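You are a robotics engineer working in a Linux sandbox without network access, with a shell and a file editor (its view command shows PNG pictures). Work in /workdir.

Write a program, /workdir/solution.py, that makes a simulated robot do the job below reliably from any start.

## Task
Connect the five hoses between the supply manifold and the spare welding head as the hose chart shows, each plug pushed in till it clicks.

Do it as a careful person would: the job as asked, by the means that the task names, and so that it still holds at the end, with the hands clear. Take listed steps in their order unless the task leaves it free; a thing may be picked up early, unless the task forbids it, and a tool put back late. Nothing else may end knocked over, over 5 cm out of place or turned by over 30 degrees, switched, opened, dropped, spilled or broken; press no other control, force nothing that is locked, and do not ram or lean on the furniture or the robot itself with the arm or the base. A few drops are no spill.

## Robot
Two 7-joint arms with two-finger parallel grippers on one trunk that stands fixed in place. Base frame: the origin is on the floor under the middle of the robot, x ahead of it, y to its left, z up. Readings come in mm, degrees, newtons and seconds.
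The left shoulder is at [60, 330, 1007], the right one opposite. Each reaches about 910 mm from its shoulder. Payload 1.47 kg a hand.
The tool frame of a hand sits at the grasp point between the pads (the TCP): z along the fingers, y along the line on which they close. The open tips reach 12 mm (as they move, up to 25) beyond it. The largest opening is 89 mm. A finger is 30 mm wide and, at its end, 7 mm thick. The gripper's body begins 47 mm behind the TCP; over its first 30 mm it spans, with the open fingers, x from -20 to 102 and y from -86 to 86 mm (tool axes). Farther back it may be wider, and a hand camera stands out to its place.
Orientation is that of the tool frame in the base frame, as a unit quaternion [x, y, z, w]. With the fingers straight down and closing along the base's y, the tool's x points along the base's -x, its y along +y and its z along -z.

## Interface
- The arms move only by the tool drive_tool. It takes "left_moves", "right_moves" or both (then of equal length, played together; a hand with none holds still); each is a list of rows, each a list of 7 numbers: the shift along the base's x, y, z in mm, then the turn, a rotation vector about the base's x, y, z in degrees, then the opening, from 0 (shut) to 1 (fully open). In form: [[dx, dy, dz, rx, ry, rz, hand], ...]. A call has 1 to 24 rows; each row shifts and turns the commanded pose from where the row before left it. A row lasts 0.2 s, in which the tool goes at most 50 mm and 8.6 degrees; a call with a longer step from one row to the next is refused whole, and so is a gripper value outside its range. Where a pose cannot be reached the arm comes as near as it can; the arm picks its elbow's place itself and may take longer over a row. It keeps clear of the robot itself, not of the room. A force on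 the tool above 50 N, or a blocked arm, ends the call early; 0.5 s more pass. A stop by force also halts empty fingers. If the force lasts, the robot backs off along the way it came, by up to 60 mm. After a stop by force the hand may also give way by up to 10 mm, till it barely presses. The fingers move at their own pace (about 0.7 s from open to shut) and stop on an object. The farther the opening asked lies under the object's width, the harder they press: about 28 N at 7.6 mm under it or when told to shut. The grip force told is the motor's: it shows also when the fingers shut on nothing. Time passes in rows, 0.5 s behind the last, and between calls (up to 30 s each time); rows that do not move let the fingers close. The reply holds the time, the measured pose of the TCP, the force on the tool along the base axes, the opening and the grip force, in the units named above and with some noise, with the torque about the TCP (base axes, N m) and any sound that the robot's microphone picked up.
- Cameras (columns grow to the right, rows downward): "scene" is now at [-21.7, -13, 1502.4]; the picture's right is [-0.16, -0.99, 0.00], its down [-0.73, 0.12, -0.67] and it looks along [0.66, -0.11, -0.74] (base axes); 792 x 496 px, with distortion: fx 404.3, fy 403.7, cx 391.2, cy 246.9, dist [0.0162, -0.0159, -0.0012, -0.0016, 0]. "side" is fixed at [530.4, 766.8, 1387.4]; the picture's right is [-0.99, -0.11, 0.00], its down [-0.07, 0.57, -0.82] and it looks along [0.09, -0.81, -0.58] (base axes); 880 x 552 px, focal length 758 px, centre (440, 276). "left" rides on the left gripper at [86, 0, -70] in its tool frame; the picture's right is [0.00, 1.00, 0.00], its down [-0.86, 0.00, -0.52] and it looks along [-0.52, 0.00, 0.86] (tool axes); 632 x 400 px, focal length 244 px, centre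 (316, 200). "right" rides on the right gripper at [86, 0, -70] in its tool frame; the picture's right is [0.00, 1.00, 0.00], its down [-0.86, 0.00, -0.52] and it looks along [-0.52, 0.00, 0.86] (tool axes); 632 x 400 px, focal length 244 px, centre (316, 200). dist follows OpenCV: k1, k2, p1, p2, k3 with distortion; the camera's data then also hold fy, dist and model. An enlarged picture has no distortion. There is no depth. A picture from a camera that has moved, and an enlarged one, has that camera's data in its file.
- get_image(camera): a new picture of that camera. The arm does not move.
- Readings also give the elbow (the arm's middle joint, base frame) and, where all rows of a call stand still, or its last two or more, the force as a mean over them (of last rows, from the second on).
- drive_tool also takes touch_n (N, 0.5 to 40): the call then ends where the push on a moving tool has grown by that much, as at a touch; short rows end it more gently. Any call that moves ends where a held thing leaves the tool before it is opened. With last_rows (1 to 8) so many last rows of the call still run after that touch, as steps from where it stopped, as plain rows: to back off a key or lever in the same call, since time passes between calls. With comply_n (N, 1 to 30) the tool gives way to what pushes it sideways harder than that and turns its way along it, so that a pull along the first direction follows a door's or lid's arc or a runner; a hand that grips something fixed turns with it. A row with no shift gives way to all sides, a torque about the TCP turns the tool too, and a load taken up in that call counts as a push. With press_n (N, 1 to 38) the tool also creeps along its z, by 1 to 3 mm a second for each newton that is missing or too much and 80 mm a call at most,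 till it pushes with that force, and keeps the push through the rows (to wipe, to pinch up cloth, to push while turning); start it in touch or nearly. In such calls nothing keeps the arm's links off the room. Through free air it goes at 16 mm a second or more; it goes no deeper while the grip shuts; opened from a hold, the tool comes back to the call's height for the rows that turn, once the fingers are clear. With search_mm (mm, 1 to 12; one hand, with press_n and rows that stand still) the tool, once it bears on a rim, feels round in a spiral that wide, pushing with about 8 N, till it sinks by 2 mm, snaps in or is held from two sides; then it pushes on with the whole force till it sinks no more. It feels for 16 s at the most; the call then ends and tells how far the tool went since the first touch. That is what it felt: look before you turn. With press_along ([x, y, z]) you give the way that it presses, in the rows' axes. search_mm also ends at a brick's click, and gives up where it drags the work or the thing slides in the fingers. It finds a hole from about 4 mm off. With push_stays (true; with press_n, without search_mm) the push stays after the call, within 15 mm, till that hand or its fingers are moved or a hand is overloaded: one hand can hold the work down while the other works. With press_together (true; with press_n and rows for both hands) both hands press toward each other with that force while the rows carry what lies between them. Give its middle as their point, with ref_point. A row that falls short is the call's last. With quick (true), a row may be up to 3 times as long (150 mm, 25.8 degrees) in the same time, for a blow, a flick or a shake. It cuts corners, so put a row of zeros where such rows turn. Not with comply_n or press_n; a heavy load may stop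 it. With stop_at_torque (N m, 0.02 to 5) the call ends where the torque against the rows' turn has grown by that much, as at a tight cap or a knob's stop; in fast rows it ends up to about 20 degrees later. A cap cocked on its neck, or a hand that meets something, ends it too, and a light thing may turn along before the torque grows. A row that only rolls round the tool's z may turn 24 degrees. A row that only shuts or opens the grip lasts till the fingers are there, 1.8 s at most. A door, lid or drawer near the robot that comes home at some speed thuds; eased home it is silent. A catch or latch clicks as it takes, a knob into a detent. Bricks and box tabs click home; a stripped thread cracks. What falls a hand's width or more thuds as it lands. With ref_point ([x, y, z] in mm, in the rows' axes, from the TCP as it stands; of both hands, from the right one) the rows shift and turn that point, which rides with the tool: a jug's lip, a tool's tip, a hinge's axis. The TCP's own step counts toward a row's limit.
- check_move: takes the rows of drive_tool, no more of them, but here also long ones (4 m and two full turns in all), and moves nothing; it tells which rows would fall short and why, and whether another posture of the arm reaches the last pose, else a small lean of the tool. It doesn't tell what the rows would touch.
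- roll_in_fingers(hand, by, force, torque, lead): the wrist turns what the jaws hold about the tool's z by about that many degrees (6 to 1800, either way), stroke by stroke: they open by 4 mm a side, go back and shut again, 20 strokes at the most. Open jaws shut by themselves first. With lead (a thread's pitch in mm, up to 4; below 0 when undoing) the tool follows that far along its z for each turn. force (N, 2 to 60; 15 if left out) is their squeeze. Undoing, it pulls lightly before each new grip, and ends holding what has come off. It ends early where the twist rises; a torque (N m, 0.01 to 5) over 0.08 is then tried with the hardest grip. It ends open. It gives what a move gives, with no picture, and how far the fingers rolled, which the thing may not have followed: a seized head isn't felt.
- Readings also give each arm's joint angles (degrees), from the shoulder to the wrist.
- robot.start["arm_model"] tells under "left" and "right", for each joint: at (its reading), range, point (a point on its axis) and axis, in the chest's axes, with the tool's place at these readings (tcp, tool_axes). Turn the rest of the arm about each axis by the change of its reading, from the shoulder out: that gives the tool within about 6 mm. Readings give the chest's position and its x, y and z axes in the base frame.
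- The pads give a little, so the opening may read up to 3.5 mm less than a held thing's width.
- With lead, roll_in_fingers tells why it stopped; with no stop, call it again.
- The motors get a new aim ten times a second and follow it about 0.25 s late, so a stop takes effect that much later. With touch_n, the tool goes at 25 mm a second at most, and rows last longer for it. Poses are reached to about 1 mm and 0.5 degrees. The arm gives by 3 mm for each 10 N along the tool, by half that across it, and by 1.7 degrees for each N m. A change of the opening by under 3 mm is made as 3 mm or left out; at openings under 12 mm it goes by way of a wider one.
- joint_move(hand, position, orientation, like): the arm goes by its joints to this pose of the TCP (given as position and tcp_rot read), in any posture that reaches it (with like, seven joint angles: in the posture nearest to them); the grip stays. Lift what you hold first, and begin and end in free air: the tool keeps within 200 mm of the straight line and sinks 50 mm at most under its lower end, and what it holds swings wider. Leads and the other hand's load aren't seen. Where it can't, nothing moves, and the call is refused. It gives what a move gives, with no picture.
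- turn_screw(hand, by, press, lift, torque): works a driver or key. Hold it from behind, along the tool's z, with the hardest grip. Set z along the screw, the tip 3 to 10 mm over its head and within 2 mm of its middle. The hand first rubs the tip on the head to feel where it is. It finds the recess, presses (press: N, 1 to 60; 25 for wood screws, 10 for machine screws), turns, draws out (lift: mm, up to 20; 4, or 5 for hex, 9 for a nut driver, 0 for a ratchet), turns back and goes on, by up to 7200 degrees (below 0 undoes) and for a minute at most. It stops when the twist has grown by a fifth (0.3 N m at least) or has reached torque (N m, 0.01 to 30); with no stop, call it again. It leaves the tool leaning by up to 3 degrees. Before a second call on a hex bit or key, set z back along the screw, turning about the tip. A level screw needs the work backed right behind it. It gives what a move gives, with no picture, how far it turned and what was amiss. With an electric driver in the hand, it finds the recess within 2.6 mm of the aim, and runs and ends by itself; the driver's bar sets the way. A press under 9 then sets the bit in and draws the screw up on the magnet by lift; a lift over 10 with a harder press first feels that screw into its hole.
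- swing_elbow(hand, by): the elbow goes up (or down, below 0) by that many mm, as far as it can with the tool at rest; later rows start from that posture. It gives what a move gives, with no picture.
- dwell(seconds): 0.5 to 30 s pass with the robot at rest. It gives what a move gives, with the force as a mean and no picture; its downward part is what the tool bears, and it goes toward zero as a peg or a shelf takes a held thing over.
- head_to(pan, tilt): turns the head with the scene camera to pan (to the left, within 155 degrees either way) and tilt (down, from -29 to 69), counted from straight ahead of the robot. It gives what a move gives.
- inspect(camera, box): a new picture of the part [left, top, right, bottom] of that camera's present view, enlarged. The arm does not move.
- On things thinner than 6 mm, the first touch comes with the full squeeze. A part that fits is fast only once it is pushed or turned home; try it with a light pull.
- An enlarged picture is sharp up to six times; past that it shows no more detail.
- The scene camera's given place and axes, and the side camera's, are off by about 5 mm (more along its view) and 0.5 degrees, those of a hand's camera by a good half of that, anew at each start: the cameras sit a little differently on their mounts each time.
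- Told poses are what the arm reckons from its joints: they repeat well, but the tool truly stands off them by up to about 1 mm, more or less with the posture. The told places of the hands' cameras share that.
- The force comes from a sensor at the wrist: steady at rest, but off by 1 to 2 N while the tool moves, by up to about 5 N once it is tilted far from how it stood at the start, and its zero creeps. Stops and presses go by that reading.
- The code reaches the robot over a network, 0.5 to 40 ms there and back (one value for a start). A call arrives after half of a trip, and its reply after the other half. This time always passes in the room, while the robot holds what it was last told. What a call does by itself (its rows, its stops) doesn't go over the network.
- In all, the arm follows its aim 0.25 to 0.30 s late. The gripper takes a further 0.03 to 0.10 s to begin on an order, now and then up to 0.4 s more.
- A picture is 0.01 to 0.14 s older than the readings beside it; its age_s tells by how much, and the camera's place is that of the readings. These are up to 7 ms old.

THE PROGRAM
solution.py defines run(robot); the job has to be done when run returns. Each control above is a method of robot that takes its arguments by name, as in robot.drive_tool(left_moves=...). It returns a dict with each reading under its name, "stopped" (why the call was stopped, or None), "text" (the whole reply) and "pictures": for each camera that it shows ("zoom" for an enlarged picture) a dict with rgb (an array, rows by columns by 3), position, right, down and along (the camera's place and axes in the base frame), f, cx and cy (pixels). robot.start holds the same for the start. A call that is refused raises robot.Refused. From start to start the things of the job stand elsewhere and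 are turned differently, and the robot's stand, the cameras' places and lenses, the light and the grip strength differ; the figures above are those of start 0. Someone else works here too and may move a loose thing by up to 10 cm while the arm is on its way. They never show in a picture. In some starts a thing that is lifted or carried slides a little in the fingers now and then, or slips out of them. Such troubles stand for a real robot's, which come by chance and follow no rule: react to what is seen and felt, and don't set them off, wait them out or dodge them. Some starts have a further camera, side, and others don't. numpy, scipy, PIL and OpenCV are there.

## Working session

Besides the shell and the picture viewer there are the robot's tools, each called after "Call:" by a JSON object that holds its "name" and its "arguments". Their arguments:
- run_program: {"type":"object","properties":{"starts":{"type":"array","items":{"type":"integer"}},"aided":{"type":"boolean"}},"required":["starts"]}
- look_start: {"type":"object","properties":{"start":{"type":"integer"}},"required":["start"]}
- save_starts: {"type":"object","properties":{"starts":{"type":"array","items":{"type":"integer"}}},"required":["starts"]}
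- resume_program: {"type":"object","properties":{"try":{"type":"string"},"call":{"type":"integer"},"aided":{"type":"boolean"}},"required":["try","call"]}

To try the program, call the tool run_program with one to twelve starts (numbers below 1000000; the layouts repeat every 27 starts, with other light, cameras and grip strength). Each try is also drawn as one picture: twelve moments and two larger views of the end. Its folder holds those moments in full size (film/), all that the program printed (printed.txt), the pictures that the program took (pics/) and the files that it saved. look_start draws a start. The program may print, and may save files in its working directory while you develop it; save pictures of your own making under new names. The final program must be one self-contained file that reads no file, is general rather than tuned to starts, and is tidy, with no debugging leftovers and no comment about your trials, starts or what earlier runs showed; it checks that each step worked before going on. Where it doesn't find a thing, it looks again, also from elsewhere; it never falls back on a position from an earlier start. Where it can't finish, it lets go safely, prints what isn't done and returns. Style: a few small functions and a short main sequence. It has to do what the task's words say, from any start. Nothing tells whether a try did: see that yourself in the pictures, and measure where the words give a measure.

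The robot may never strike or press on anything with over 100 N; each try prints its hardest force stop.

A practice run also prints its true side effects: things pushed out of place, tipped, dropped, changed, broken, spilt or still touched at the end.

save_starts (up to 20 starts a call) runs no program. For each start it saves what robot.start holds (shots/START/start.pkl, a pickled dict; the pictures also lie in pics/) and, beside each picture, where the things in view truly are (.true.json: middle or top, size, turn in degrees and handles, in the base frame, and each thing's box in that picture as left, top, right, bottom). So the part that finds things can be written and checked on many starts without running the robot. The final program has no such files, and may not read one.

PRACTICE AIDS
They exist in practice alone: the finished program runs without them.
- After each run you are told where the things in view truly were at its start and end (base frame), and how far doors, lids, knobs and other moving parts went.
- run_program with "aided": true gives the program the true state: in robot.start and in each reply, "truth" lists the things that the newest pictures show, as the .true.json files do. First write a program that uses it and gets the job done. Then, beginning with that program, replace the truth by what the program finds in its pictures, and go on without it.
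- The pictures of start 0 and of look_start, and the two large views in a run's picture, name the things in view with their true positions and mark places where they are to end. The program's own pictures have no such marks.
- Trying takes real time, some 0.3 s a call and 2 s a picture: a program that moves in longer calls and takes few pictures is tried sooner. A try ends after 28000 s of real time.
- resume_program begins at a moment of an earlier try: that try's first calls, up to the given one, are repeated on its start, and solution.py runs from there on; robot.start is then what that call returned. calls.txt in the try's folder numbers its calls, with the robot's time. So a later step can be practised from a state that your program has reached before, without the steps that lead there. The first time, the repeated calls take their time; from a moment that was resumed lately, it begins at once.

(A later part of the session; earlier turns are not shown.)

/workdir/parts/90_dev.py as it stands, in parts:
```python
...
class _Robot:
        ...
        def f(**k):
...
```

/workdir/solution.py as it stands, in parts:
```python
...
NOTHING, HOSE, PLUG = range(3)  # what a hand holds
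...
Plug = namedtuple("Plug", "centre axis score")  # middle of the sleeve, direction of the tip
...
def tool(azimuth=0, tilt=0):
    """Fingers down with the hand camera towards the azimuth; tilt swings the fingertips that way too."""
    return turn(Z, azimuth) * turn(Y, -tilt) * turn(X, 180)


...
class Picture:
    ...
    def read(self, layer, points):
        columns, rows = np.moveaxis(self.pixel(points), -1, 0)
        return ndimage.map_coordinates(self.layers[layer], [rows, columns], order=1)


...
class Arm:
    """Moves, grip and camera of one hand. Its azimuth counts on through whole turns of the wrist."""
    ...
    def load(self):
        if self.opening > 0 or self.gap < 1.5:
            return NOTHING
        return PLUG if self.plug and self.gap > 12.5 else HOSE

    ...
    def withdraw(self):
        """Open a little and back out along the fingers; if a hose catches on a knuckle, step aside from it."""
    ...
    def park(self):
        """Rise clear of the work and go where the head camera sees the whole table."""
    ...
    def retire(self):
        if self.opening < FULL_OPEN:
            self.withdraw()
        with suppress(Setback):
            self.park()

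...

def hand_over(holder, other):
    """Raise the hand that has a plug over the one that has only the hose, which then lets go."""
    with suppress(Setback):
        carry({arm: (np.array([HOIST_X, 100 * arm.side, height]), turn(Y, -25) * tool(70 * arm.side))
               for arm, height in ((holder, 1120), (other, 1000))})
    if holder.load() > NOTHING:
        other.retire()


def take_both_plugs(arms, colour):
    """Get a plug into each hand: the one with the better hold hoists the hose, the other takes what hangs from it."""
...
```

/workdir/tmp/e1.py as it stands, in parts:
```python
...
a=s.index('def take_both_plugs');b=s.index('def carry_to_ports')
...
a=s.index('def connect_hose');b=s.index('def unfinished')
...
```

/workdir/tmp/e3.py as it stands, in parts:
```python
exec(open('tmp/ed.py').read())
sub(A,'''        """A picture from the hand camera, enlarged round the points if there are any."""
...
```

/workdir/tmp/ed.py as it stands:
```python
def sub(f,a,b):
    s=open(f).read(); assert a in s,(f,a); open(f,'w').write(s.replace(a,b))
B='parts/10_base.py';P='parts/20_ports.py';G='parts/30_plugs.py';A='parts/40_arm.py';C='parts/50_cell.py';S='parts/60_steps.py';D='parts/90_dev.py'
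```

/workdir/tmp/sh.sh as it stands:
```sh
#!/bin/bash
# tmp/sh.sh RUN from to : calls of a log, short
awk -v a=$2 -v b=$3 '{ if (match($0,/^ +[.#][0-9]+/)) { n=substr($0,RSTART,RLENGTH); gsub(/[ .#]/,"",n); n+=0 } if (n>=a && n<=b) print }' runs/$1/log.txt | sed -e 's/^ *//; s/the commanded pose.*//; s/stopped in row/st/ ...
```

View /workdir/tmp/a.png

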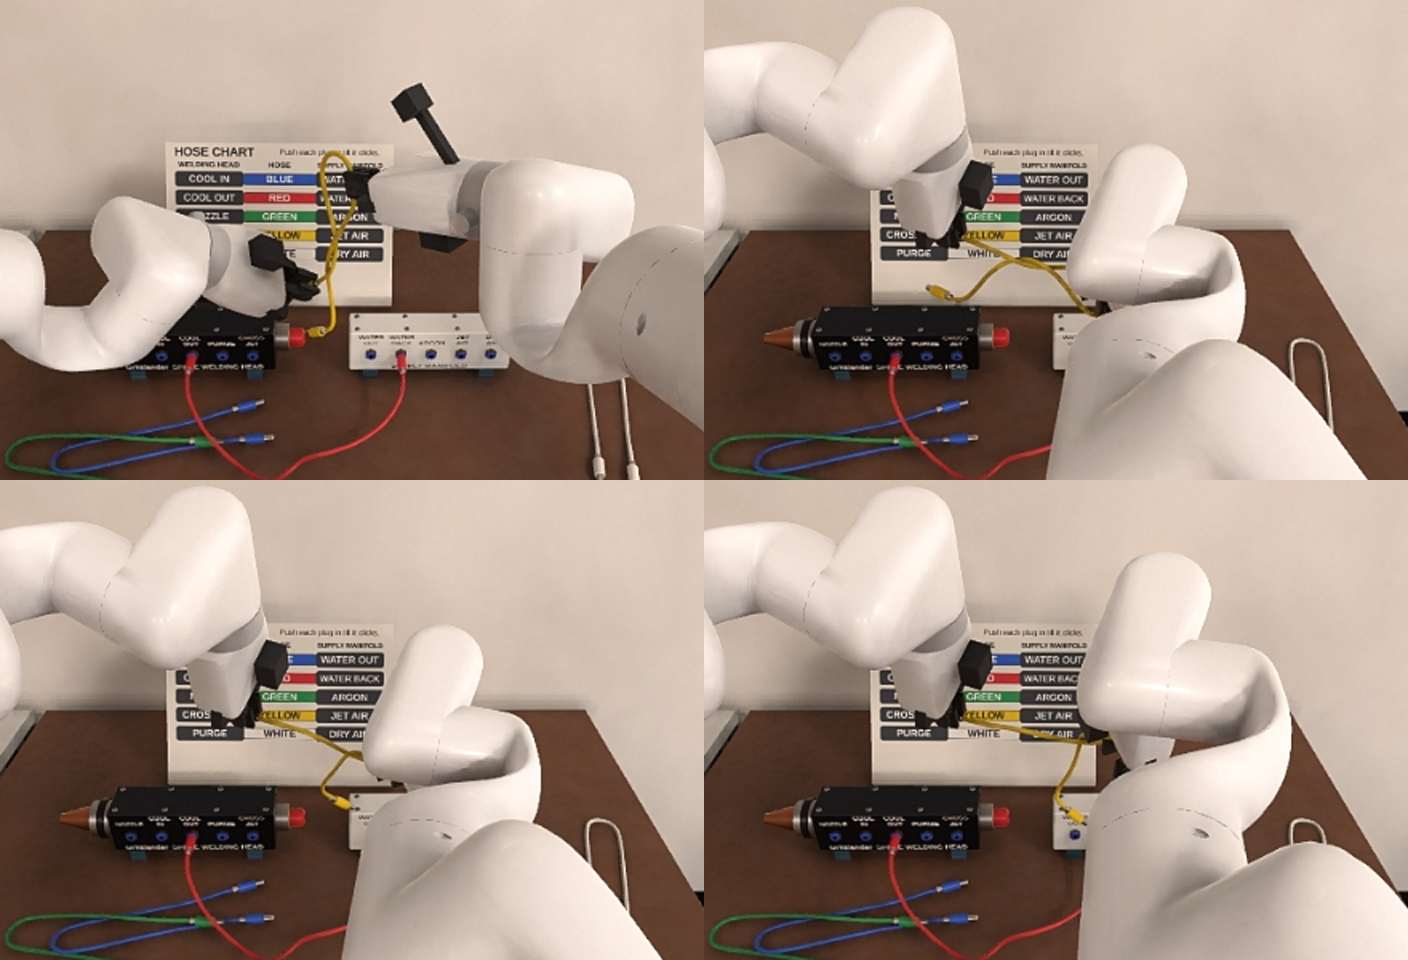

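```bash
cd /workdir && cat > tmp/e.py <<'E'
exec(open('tmp/ed.py').read())
sub(S,'''def hand_over(holder, other):
''','''def leave_hose(arm):
    """Let go of a hose that the other hand holds. If a loop of it catches, turn the hand till it slips off."""
    arm.withdraw()
    for azimuth, tilt in ((0, 20), (-80, 60), (-80, -20), (90, -60)):
        with suppress(Setback):
            arm.move(np.array([560, 400 * arm.side, 1150]), step=10, slack=np.inf, touch_n=7)
            break
        with suppress(Setback):
            arm.move(arm.position - 70 * arm.side * Y, step=10, slack=np.inf, touch_n=7)
            arm.move(arm.position, tool(azimuth * arm.side, tilt), step=10, slack=np.inf, touch_n=7)
    with suppress(Setback):
        arm.park()


def hand_over(holder, other):
''')
sub(S,'''    if holder.load() > NOTHING:
        other.retire()


def take_both''','''    if holder.load() > NOTHING:
        leave_hose(other)


def take_both''')
E
python3 tmp/e.py
cat > tmp/x1.py <<'E'
def _run(robot):
    robot.start = dict(robot.start)
    arms = {}
    pic = robot.get_image(camera="left")["pictures"]["left"]
    robot.start["pictures"] = {"left": pic, "right": pic}
    l, r = Arm(robot, "left"), Arm(robot, "right")
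    l.opening = r.opening = 0
    l.plug = Plug(np.array([7., 0, 21]), X, 1)
    robot.head_to(pan=-10, tilt=35)
    global move
    m0 = move
    def move(poses, **o):
        try: m0(poses, **o)
        finally: robot.get_image(camera="scene")
    with suppress(Setback):
        hand_over(l, r)
E
cat parts/[0-9]*.py tmp/x1.py > solution.py; python3 -m py_compile solution.py
```

```text
(no output)
```

Call:
{"name": "resume_program", "arguments": {"try": "041_start223", "call": 192, "aided": true}}

```text
start 223: the program ran to its end; ended at 464 s after 26 calls; force stops 0; side effects: yellow hose a is still touched; picture: runs/043_start223/film.png
truly, at the start (base frame, mm): blue hose middle [601.0, 273.0, 745.0]; blue hose plug middle [671.0, 125.0, 747.0], turned -161.0 degrees; blue hose plug middle [607.0, 106.0, 747.0], turned -175.0 degrees; red hose middle [524.0, -118.0, 743.0]; red hose plug middle [568.0, 41.0, 747.0], turned -24.0 degrees; red hose plug middle [610.0, 22.0, 747.0], turned -24.0 degrees; green hose middle [576.0, 341.0, 746.0]; green hose plug middle [597.0, 177.0, 753.0], turned -9.0 degrees; green hose plug middle [503.0, 184.0, 747.0], turned -18.0 degrees; yellow hose middle [664.0, -151.0, 747.0]; yellow hose plug middle [667.0, -33.0, 747.0], turned 53.0 degrees; yellow hose plug middle [703.0, -4.0, 747.0], turned 38.0 degrees; white hose middle [697.0, -444.0, 744.0]; white hose plug middle [534.0, -423.0, 747.0], turned 115.0 degrees; white hose plug middle [546.0, -379.0, 747.0], turned -143.0 degrees
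truly, at the end (base frame, mm): blue hose middle [601.0, 273.0, 745.0]; blue hose plug middle [671.0, 125.0, 747.0], turned -161.0 degrees; blue hose plug middle [607.0, 106.0, 747.0], turned -175.0 degrees; red hose middle [586.0, 58.0, 782.0]; red hose plug middle [718.0, -112.0, 797.0], turned -74.0 degrees; red hose plug middle [718.0, 220.0, 798.0], turned -90.0 degrees; green hose middle [576.0, 341.0, 746.0]; green hose plug middle [597.0, 177.0, 753.0], turned -9.0 degrees; green hose plug middle [503.0, 184.0, 747.0], turned -18.0 degrees; yellow hose middle [626.0, -18.0, 964.0]; yellow hose plug middle [621.0, 99.0, 1100.0], turned 156.0 degrees; yellow hose plug middle [658.0, -36.0, 757.0], turned -61.0 degrees; white hose middle [697.0, -444.0, 744.0]; white hose plug middle [534.0, -423.0, 747.0], turned 115.0 degrees; white hose plug middle [546.0, -379.0, 747.0], turned -143.0 degrees
END calls 26 clock 464.1 real 169
```

```bash
cd /workdir; W=200 tmp/sh.sh 043_start223 0 99 q | sed "s/('r',[^)]*),('g',[^)]*),//"; cat > tmp/sc.py <<'E'
import glob,cv2,numpy as np,sys
fs=sorted(glob.glob('runs/%s/pics/*_scene.png'%sys.argv[1]),key=lambda f:int(f.split('/')[-1].split('_')[0]))
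fs=[f for f in fs if int(f.split('/')[-1].split('_')[0])>225][1:10]
ims=[cv2.resize(cv2.imread(f)[60:390,180:700],None,fx=1,fy=1,interpolation=cv2.INTER_CUBIC) for f in fs]
ims+=[ims[0]*0]*(-len(ims)%3)
cv2.imwrite('tmp/a.png',np.vstack([np.hstack(ims[i:i+3]) for i in range(0,len(ims),3)]))
E
python3 tmp/sc.py 043_start223
```

```text
.1 get_image left p0 [('y',[672,35,975],43),('y',[687,23,886],52)]
.2 head_to None [('y',[672,35,975],43),('y',[687,23,886],51)]
.3 t416 l n24 d[-46.1 55.6 117.3] T7 -> [612.8,97.4,1114.4] F[1.4,-1.5,-1.7] gap14 q[-8,7,36,94,-16,58,104] 
.3 t416 r n24 d[ -1.1 -58.2 -168.1] T7 -> [610.5,-97.5,1007.1] F[-0.3,0.4,1.3] gap5.5 q[-83,-51,86,107,58,56,54] 
.4 t417 l n1 d[-1.9 2.3 4.9] T7 -> [610.6,99.5,1119.9] F[1.4,-1.9,-2.1] gap14 q[-7,7,36,93,-18,60,104] 
.4 t417 r n1 d[-0. -2.4 -7. ] T7 -> [611.1,-99.2,1000.4] F[-0.4,1,1.7] gap5.5 q[-84,-52,87,106,57,58,60] 
.5 get_image scene p1 [('y',[625,110,1099],89),('y',[654,128,985],78)]
.6 t418 r n1 d[0. 0. 0.] -> [610.8,-99.9,1000.4] F[-0.2,-0.6,1] gap25.7 q[-84,-52,87,106,57,58,60] 
.7 t422 r n9 d[-38.3 -0.2 81.4] T7 -> [572.7,-99.6,1081.5] F[0.2,-0.7,0.2] gap25.4 q[-76,-50,74,104,51,68,63] 
.8 get_image scene p2 [('y',[625,110,1100],89),('y',[682,-59,879],43)]
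.9 t425 r n24 d[ -9.8 -232.6 53. ] T7 -> [569.8,-154.5,1094.7] F[-0.1,2.3,0.4] gap25.7 q[-74,-47,70,108,49,67,57] ['st 7 (right hand): TOUCH; 
#9 t425 RAISE the right hand did not arrive (st 7 (right hand): the forc
.10 get_image scene p3 [('y',[622,102,1100],89),('y',[668,-48,924],42)]
.11 t429 r n8 d[ 0. 70. 0.] T7 -> [569.9,-85,1093.7] F[-0.1,-0.9,0.4] gap25.4 q[-75,-49,75,102,49,69,66] 
.12 get_image scene p4 [('y',[623,105,1100],89),('y',[662,-90,878],46)]
.13 t432 r n14 d[0. 0. 0.] T7 -> [570.2,-85.1,1094.2] F[-0.3,-1,0.5] gap25.4 q[-77,-35,84,97,33,67,5] 
.14 get_image scene p5 [('y',[623,104,1100],89),('y',[639,-59,856],50)]
.15 t436 r n24 d[ -7.7 -236.2 41.8] T7 -> [568.8,-143.2,1104.4] F[-0.2,-0.1,0.4] gap24.2 q[-73,-31,76,102,30,66,0] ['st 8 (right hand): TOUCH; 
#15 t436 RAISE the right hand did not arrive (st 8 (right hand): the forc
.16 get_image scene p6 [('y',[621,99,1100],89),('y',[656,-64,900],44)]
.17 t439 r n8 d[ 0. 70. 0.] T7 -> [568.3,-71.7,1104] F[-0.1,-1,0.5] gap25.4 q[-77,-34,86,94,31,69,7] 
.18 get_image scene p7 [('y',[621,99,1100],89),('y',[658,-36,757],44)]
.19 t444 r n19 d[0. 0. 0.] T7 -> [568.6,-71.9,1103.7] F[-0.6,-0.7,0.1] gap25.4 q[-58,3,69,112,64,60,-100] 
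.20 get_image scene p8 [('y',[621,99,1100],89),('y',[658,-36,757],44)]
.21 t454 r n24 d[ -6.1 -231.6 32.7] T7 -> [561,-305.4,1137.7] F[-0.7,-0.6,-0.1] gap25.4 q[-75,8,57,101,53,88,-106] 
.22 t458 r n10 d[ -2.5 -96.5 13.6] T7 -> [557.9,-401.9,1151.5] F[-0.7,-0.4,-0.3] gap25.4 q[-75,19,51,88,44,96,-104] 
.23 get_image scene p9 [('y',[621,99,1100],89),('y',[658,-36,757],44)]
.24 t462 r n15 d[-217.9 -78.1 -151.5] -> [340.2,-479.9,1000.2] F[-0.2,-0.9,0.5] gap88.9 q[-86,-47,44,138,31,81,-58] 
.25 get_image scene p10 [('y',[621,99,1100],89),('y',[658,-36,757],44)]
.26 t464 joint_move right q[-20,-32,-7,140,-4,71,-25] 
END calls 26 clock 464.1 real 169
```

View /workdir/tmp/a.png

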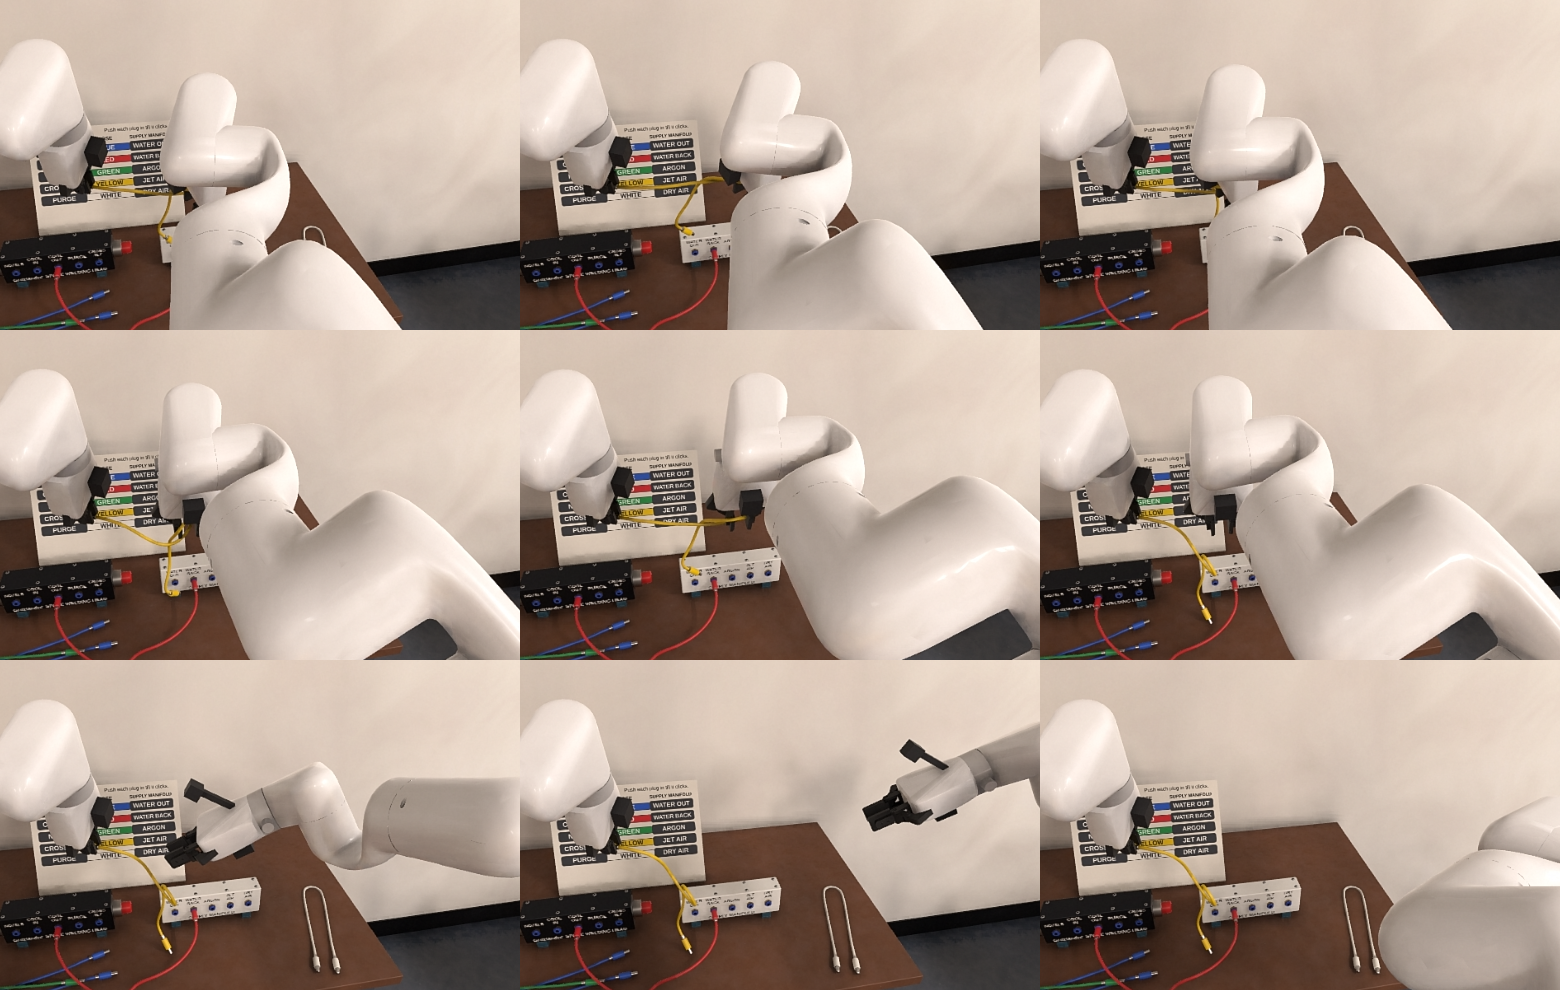

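```bash
cd /workdir && awk 'length>120 {print FILENAME": "FNR": "length}' parts/[0-8]*.py; grep -n "SEATED_GAP" parts/*.py; cat build.sh; ./build.sh final && python3 -c "import ast;ast.parse(open('solution.py').read())" && wc -l solution.py; python3 -m pyflakes solution.py 2>&1 | head
```

```text
#!/bin/bash
cd /workdir
if [ "$1" = final ]; then cat parts/[0-8]*.py > solution.py; else cat parts/[0-9]*.py > solution.py; fi
python3 -m py_compile solution.py && wc -l solution.py
1119 solution.py
1119 solution.py
python3.13: No module named pyflakes
```

```bash
cd /workdir && cat parts/60_steps.py
```

```text
# ---------------------------------------------------------------- steps

class Head:
    """The head camera's enlarged views of the two halves of the table."""

    def __init__(self, robot):
        self.robot = robot
        robot.head_to(pan=0, tilt=50)
        view = Picture(robot.get_image(camera="scene")["pictures"]["scene"])
        self.boxes = {hand: view.box(level_patch(np.array([660, 260 * side, TABLE_Z]), 220, 320, 20))
                      for hand, side in SIDE.items()}
        self.errors = dict.fromkeys(SIDE, 0)

    def look(self):
        return [Picture(self.robot.inspect(camera="scene", box=self.boxes[hand])["pictures"]["zoom"], self.errors[hand])
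                for hand in SIDE]


def look_down(arm, camera, points=None):
    """Put the hand camera at a place, looking straight down past the open fingers, and take a picture."""
    rotation, arm.opening = tool(0, 30), FULL_OPEN
    arm.move(camera - rotation.apply(CAMERA_MOUNT), rotation, slack=np.inf)
    return arm.look(points)


def measure_block(arm, scene):
    """Calibrate the hand camera on the fingers and find the ports on this hand's side."""
    rough = find_row(scene, arm.side)
    for x, y in ((600, 200), (640, 280), (560, 120)):
        picture = look_down(arm, np.array([x, y * arm.side, PORT_Z + 230]))
        arm.camera_error = camera_error(picture, arm.position, arm.rotation, arm.gap)
        rough = find_row([picture], arm.side) if rough is None else rough
        if rough is None:
            continue
        pictures = [look_down(arm, rough + [-105, aside, 175], level_patch(rough, 40, 125, 5)) for aside in (-50, 50)]
        block, rough = fit_ports(pictures, rough), None
        if block is not None:
            return block
    raise Setback(f"the ports on the {arm.name} are not seen")


def survey(arms, head):
    """Find both blocks, and correct the head camera by them."""
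    scene, blocks = head.look(), {}
    for hand, arm in arms.items():
        blocks[hand] = measure_block(arm, scene)
        arm.park()
    for hand, block in blocks.items():
        seen = fit_ports(scene, block.mouths[2])
        head.errors[hand] = 0 if seen is None else block.mouths[2] - seen.mouths[2]
    return Bench(blocks)


def choose_spot(bench, arms, head):
    """The next place to grip, as the head sees it or else as the hands do; None if there is none."""
    spot = bench.best_spot(head.look())
    if spot is None and any(map(bench.open_sides, CHART)):
        pictures = []
        for arm in arms.values():
            pictures += [look_down(arm, np.array([600, y * arm.side, TABLE_Z + 300])) for y in (400, 100)]
            arm.park()
        spot = bench.best_spot(pictures)
    return spot


def confirm_spot(bench, arm, spot):
    """The best grip that this hand has near a spot. Only a look from straight above shows what hangs over it."""
    dearest = spot.cost + 6
    for reach in (np.inf, np.inf, ABOVE):
        centre = np.r_[spot.tips[:2], TABLE_Z]
        picture = look_down(arm, centre + 250 * Z)
        near = [seen for seen in bench.spots([picture], spot.colour, level_patch(centre, 150, 200))
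                if seen.hand == spot.hand and seen.cost < dearest and distance(seen.tips, centre) < reach]
        if not near:
            break
        spot = min(near, key=lambda seen: seen.cost + distance(seen.tips, centre) / 50)
        if distance(spot.tips, centre) < ABOVE:
            return spot
    raise Setback(f"no place to grip the {spot.colour} hose where it was seen")


def measure_plug(arm, colour, poses, space, axes):
    """The plug in a grid of space and along one of the axes, from two poses of the hand."""
    arm.opening, pictures = FULL_OPEN, []
    low, high = space.min((0, 1, 2)), space.max((0, 1, 2))
    for pose in poses:
        arm.move(*pose, slack=np.inf)
        pictures.append(arm.look(grid(*zip(low - [20, 20, 0], high + [20, 20, 0]))))
    plugs = find_plugs(pictures, colour, space, axes, least=0.45)
    plugs.sort(key=lambda plug: np.linalg.norm(plug.centre - (low + high) / 2) / (high - low)[0] - 2 * plug.score)
    for plug in plugs[:2]:
        plug = fit_sleeve(pictures, colour, centre_lengthwise(pictures, colour, plug))
        if plug.score >= 0.55:
            return plug
    raise Setback(f"the {arm.name} hand does not see the {colour} plug")


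def lower_fingers(arm, tips, rotation):
    """Bring the half open fingers down to a place, or onto the table if they meet it there."""
    position = tcp(tips, rotation)
    arm.opening = GRIP_OPEN
    arm.move(np.r_[position[:2], TABLE_Z + 130], rotation)
    arm.move(position + 45 * Z, rotation, step=20, touch_n=7)
    way = position + 4 * Z - arm.position
    arm.shift(np.r_[np.tile(way / 12, (12, 1)), np.tile(-0.7 * Z, (12, 1))], touch_n=4)
    if arm.position[2] > position[2] + 4.5:
        raise Setback(f"something lies under the {arm.name} hand")


def take_lying_plug(arm, spot):
    rough = spot.plug
    across = np.cross(Z, rough.axis)
    across *= np.sign(across @ (SHOULDER[arm.name] - rough.centre))
    above = tcp(spot.tips, spot.rotation) + 115 * Z - 30 * rough.axis
    poses = [(above + aside * across, spot.rotation) for aside in (100, 0)]
    space = rough.centre + grid(np.arange(-30, 31, 2), np.arange(-30, 31, 2), np.arange(-3, 37, 3))
    axes = directions(grid(np.arange(-15, 46, 15), bearing(rough.axis) + np.arange(-15, 16, 7.5)))
    plug = measure_plug(arm, spot.colour, poses, space, axes)
    lying = plug._replace(centre=np.r_[plug.centre[:2], max(plug.centre[2] - 3, TABLE_Z + SLEEVE_WIDTH / 2)])
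    lower_fingers(arm, *sleeve_grip(lying, np.degrees(np.arcsin(spot.rotation.apply(X)[2]))))
    arm.hold(plug, spot.colour)


def take_lying_hose(arm, spot):
    lower_fingers(arm, spot.tips, spot.rotation)
    arm.move(arm.position - 9 * abs(spot.rotation.apply(Y)[2]) * Z)  # a leaning hand's lower finger rises as it shuts
    arm.grip(0)
    if not 3.5 < arm.gap < 8:
        raise Setback(f"the fingers closed to {arm.gap} mm instead of on the {spot.colour} hose")
    arm.hang = spot.hang


def reach_port(arm, tips, rotation):
    """Put the half open fingers round a plug that sticks in its port."""
    arm.opening = GRIP_OPEN
    arm.move(tcp(tips, rotation) + 70 * Z, rotation, step=25)
    arm.move(tcp(tips, rotation), step=8, touch_n=7)


def unplug(arm, spot):
    reach_port(arm, spot.tips, spot.rotation)
    arm.hold(spot.plug, spot.colour)
    arm.move(arm.position - 35 * spot.plug.axis, step=3)
    arm.carry(arm.position + 80 * Z)


def lift(arm):
    """Raise what the hand holds clear of the blocks and the other hoses."""
    x, y, z = arm.position
    arm.carry(np.array([min(x, 680), y, z + 25]))
    arm.carry(np.array([np.clip(x, 580, HOIST_X), y, max(z, 870)]))


def peel(arm):
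    """Rise over the bend of the hose, so that it comes off the table without sliding."""
    y = arm.position[1] - (200 * arm.rotation.apply(X)[1] if arm.plug else 0)
    arm.carry(np.array([HOIST_X, arm.side * np.clip(arm.side * y, -180, 400), 1100]), tool(-45 * arm.side, 40))
    arm.source = None


def hoist(arm, hang, rotation):
    """Hold the hose up so that its far end hangs free; where that is caught, work it loose from either side."""
    pose = np.array([HOIST_X, 40 * arm.side, HANGING_Z + min(hang, FULL_HANG)]), rotation
    for aside in (-150, 200):
        with suppress(Setback):
            return carry({arm: pose}, slack=100)
        arm.carry(arm.position + [-50, aside * arm.side, -80])
    carry({arm: pose}, slack=100)


def find_hanging_plug(arm, colour, centre):
    """Look down on the plug that hangs near a place: widely, then closely till it stays where it was seen."""
    axes = directions(grid(np.arange(-18, 91, 18), np.arange(0, 360, 30)))
    views = [([-146, 175 * arm.side, 253], tool(100 * arm.side, -11)),
             ([0, 235 * arm.side, 120], tool(100 * arm.side, -55))]
    for reach, step, away in [(124, 4, 1.35)] + 3 * [(24, 2, 1)]:
        anchor = centre + arm.side * max(0, -10 - arm.side * centre[1]) * Y  # keeps the wrist off the hand above
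        poses = [(anchor + np.multiply(offset, away) - view.apply(CAMERA_MOUNT), view) for offset, view in views]
        space = centre + grid(*[np.arange(-reach, reach + 1, 2)] * 2, np.arange(-reach, reach + 1, step))
        plug = measure_plug(arm, colour, poses, space, axes)
        if away == 1 and distance(plug.centre, centre) < 6:
            return plug
        centre = plug.centre
    raise Setback(f"the {colour} plug does not hang still")


def grip_from_side(arm, plug, colour):
    """Grip a hanging plug, unless the hand would meet its hose or the table or would have to twist far."""
    way = heading(-80 * arm.side)
    tips, rotation = hanging_grip(plug, way)
    position, fingers = tcp(tips, rotation), rotation.apply(Z)
    if plug.axis @ way > 0.8 or abs(fingers @ np.cross(way, Z)) > 0.55 or fingers[2] > 0.4 or tips[2] < TABLE_Z + 145:
        raise Setback(f"the {colour} plug hangs awkwardly for the {arm.name} hand")
    arm.opening = 45
    arm.move(position - 80 * fingers, rotation)
    arm.move(position, rotation, step=10, touch_n=7)
    arm.hold(plug, colour)


def take_hanging_plug(holder, taker, colour):
    """Hoist the hose and grip its far plug with the other hand; failing that, hold it otherwise and look again."""
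    for higher, (azimuth, tilt) in product((0, -130, 130), ((-45, 75), (-10, 75), (-85, 90))):
        taker.retire()
        hoist(holder, holder.hang + higher, tool(azimuth * holder.side, tilt))
        holder.robot.dwell(seconds=4)
        below = holder.position + (0 if holder.plug else 85) * holder.rotation.apply(Z)
        with suppress(Setback):
            plug = find_hanging_plug(taker, colour, np.r_[below[:2], HANGING_Z + 20])
            return grip_from_side(taker, plug, colour)
    raise Setback(f"the hanging {colour} plug cannot be taken")


def leave_hose(arm):
    """Let go of a hose that the other hand holds. If a loop of it catches, turn the hand till it slips off."""
    arm.withdraw()
    for azimuth, tilt in ((0, 20), (-80, 60), (-80, -20), (90, -60)):
        with suppress(Setback):
            arm.move(np.array([560, 400 * arm.side, 1150]), step=10, slack=np.inf, touch_n=7)
            break
        with suppress(Setback):
            arm.move(arm.position - 70 * arm.side * Y, step=10, slack=np.inf, touch_n=7)
            arm.move(arm.position, tool(azimuth * arm.side, tilt), step=10, slack=np.inf, touch_n=7)
    with suppress(Setback):
        arm.park()


def hand_over(holder, other):
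    """Raise the hand that has a plug over the one that has only the hose, which then lets go."""
    with suppress(Setback):
        carry({arm: (np.array([HOIST_X, 100 * arm.side, height]), turn(Y, -25) * tool(70 * arm.side))
               for arm, height in ((holder, 1120), (other, 1000))})
    if holder.load() > NOTHING:
        leave_hose(other)


def take_both_plugs(arms, colour):
    """Get a plug into each hand: the one with the better hold hoists the hose, the other takes what hangs from it."""
    for _ in range(7):
        other, holder = sorted(arms, key=Arm.load)
        if other.load() == PLUG:
            return
        if holder.load() == NOTHING:
            break
        if other.load() == HOSE:
            hand_over(holder, other)
        else:
            take_hanging_plug(holder, other, colour)
    raise Setback(f"the {colour} hose keeps slipping from the hands")


def carry_to_ports(bench, arms, colour):
    """Lower the hose over the others, with the plugs ending just before their ports."""
    for back, rise in ((100, 170), (25, 40), (20, 0)):
        ports = {arm: bench.port(colour, arm.name) for arm in arms}
        carry({arm: port_pose(mouth - back * axis + rise * Z, axis, arm.plug) for arm, (mouth, axis) in ports.items()})


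def recheck_plug(arm, colour):
    """Where the plug sits in the fingers now, in the tool's axes. One view tells little of its distance."""
    if arm.load() < PLUG:
        raise Setback(f"the {colour} plug slipped from the {arm.name} hand")
    was = to_base(arm.plug, arm.position, arm.rotation)
    picture = arm.look(level_patch(was.centre, 32, 32))
    seen = fit_sleeve([picture], colour, centre_lengthwise([picture], colour, was), gripped=True)
    sight = unit(seen.centre - picture.origin)
    deeper = (seen.centre - was.centre) @ sight
    seen = seen._replace(centre=seen.centre + (np.clip(deeper, -1.5, 1.5) - deeper) * sight)
    return to_tool(seen, arm.position, arm.rotation) if seen.score >= 0.4 else arm.plug


def enter_port(arm, colour, mouth, axis):
    """Feel the tip of the held plug into its port. Its height is known least, as the hose's weight may tip it up."""
    for lower in (1, 5, -3):
        arm.plug = recheck_plug(arm, colour)
        position, rotation = port_pose(mouth - lower * Z, axis, arm.plug)
        arm.move(position - 6 * axis, rotation, step=5)
        arm.move(position - 2 * axis, rotation, step=2)
        arm.shift(np.tile(axis, (14, 1)), touch_n=9)
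        if (arm.position - position) @ axis < 3.5:
            arm.shift(np.zeros((2, 3)), press_n=12, search_mm=5, press_along=axis.tolist())
        offset = arm.position - position
        if offset @ axis > 3.5 and np.linalg.norm(np.cross(offset, axis)) < 7:
            return
        arm.move(arm.position - 20 * axis, step=5, slack=np.inf)
    raise Setback(f"the {colour} plug does not find its port")


def push_home(arm, mouth, axis):
    """Push the plug on, rocking it about its tip if it sticks, and tell whether it clicked."""
    way = unit(axis + 0.3 * Z).tolist()  # a little upwards, since the wrist bends down under the push

    def press(rock, force):
        rows = np.outer([1, 1, 1, 1, 0, 0, 0, 0], np.r_[0, 0, 0, np.cross(Z, axis) * rock / 4])
        reply = drive({arm: rows}, press_n=force, press_along=way, ref_point=(mouth + 6 * axis - arm.position).tolist())
        return "snap" in reply["text"]

    for rock in (0, 4, -8, 12, -16, 8):
        clicked = press(rock, 29)
        if clicked or arm.load() == NOTHING:
            break
    if clicked:
        press(-rock / 2, 25)
    return press(0, 1) or clicked


def seat_plugs(bench, arm, colours):
    """Look at these ports from above, note which are filled, and push on plugs that have not clicked or stand out."""
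    block = bench.blocks[arm.name]
    row = level_patch(block.mouths[2] - 20 * X, 35, 115, 5)
    for last_look in (False, False, True):
        picture = look_down(arm, block.mouths[2] - 30 * block.axis + 200 * Z, row)
        gaps = {(colour, arm.name): seat_gap(picture, colour, *bench.port(colour, arm.name)) for colour in colours}
        for end, gap in gaps.items():
            clicked = bench.plugged.pop(end, False)
            if gap is not None:
                bench.plugged[end] = clicked and gap < LOOSE_GAP
            elif clicked and fills_port(picture, end[0], *bench.port(*end)):
                bench.plugged[end] = True
        loose = [end for end in gaps if not bench.plugged.get(end, True)]
        if last_look or not loose:
            break
        for end in loose:
            mouth, axis = bench.port(*end)
            reach_port(arm, mouth - (gaps[end] + SLEEVE_LENGTH + 17) * axis - 9 * Z, tool(bearing(axis), TILTS[0]))
            arm.grip(0)
            bench.plugged[end] = arm.load() > NOTHING and push_home(arm, mouth, axis)
            arm.withdraw()
    arm.park()


def put_back(arm):
    """Return a hose to where it lay, so that whatever the hand has hooked on the way goes slack."""
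    position, rotation = arm.source
    arm.carry(np.r_[position[:2], min(arm.position[2], 870)], rotation)
    arm.carry(position + 4 * Z)


def lay_down(arms):
    """Lower what these hands hold onto the table, drawing it out lengthwise so that it cannot spring off."""
    for arm in arms:
        if arm.position[0] > 640:
            arm.carry(np.r_[640, arm.position[1:]])
    if len(arms) == 1 and arms[0].position[2] > 1150:
        arm = arms[0]
        arm.carry(np.array([620, -100 * arm.side, min(arm.position[2], 1380)]))
        arm.carry(np.array([620, 170 * arm.side, 1130]), tool(20 * arm.side, 30))
    for height in (880, TABLE_Z + 45):
        carry({arm: (np.array([640, 380 / len(arms) * arm.side, height]), tool(80 * arm.side)) for arm in arms})


def let_go(arms):
    """Take the empty hands away, then lay down what the others hold."""
    laden = [arm for arm in arms if arm.load() > NOTHING and arm.position[2] > TABLE_Z + 45]
    for arm in arms:
        if arm not in laden:
            arm.retire()
    with suppress(Setback):
        if len(laden) == 1 and laden[0].source:
            put_back(laden[0])
        elif laden:
            lay_down(laden)
    for arm in laden:
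        arm.retire()


def take_up(bench, arm, spot):
    """Grip a hose at a spot and lift it."""
    bench.tried.append(spot)
    if (spot.colour, arm.name) in bench.plugged:
        unplug(arm, spot)
        del bench.plugged[spot.colour, arm.name]
    else:
        spot = bench.tried[-1] = confirm_spot(bench, arm, spot)
        (take_lying_plug if spot.plug else take_lying_hose)(arm, spot)
        arm.source = arm.position, arm.rotation
    lift(arm)
    bench.uppermost = spot.colour


def plug_in(bench, arms, colour):
    """Put the plugs that these hands hold into their ports, one after the other."""
    carry_to_ports(bench, arms, colour)
    for arm in arms:
        mouth, axis = bench.port(colour, arm.name)
        enter_port(arm, colour, mouth, axis)
        bench.plugged[colour, arm.name] = push_home(arm, mouth, axis)
        arm.retire()


def connect_both_ends(bench, arms, colour):
    """Connect the hose that one hand has lifted. If a plug slips or does not enter, the other hand lifts it anew."""
    for last_try in (False, False, True):
        peel(max(arms, key=Arm.load))
        take_both_plugs(arms, colour)
        try:
            return plug_in(bench, arms, colour)
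        except Setback as setback:
            other, holder = sorted(arms, key=Arm.load)
            if last_try or holder.load() == NOTHING or len(bench.open_sides(colour)) < 2:
                raise
            print("setback:", setback)
            other.retire()
            lift(holder)


def connect_hose(bench, arms, spot):
    """Take a hose up at a spot and put its loose plugs into their ports."""
    colour = spot.colour
    take_up(bench, arms[spot.hand], spot)
    working = [arms[side] for side in bench.open_sides(colour)]
    (connect_both_ends if len(working) == 2 else plug_in)(bench, working, colour)
    bench.tried = [earlier for earlier in bench.tried if earlier.colour != colour]
    for arm in working:
        if not bench.plugged[colour, arm.name]:
            seat_plugs(bench, arm, [colour])


def unfinished(bench):
    """The hose ends that are not known to be home in their ports."""
    return [end for end in product(CHART, SIDE) if not (bench and bench.plugged.get(end))]


def run(robot):
    arms, head, bench = {hand: Arm(robot, hand) for hand in SIDE}, Head(robot), None
    let_go(arms.values())
    final_checks = 0
    for _ in range(MAX_TRIES):
        try:
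            bench = bench or survey(arms, head)
            spot = choose_spot(bench, arms, head)
            if spot is not None:
                connect_hose(bench, arms, spot)
                continue
            for arm in arms.values():
                seat_plugs(bench, arm, CHART)
            final_checks += 1
            if not unfinished(bench) or final_checks == 3:
                break
        except (Setback, robot.Refused) as setback:
            print("setback:", setback)
            let_go(arms.values())
    for colour, side in unfinished(bench):
        print(f"not done: {colour} hose to {CHART[colour][side]}")
    if not unfinished(bench):
        print("all five hoses are connected")
```

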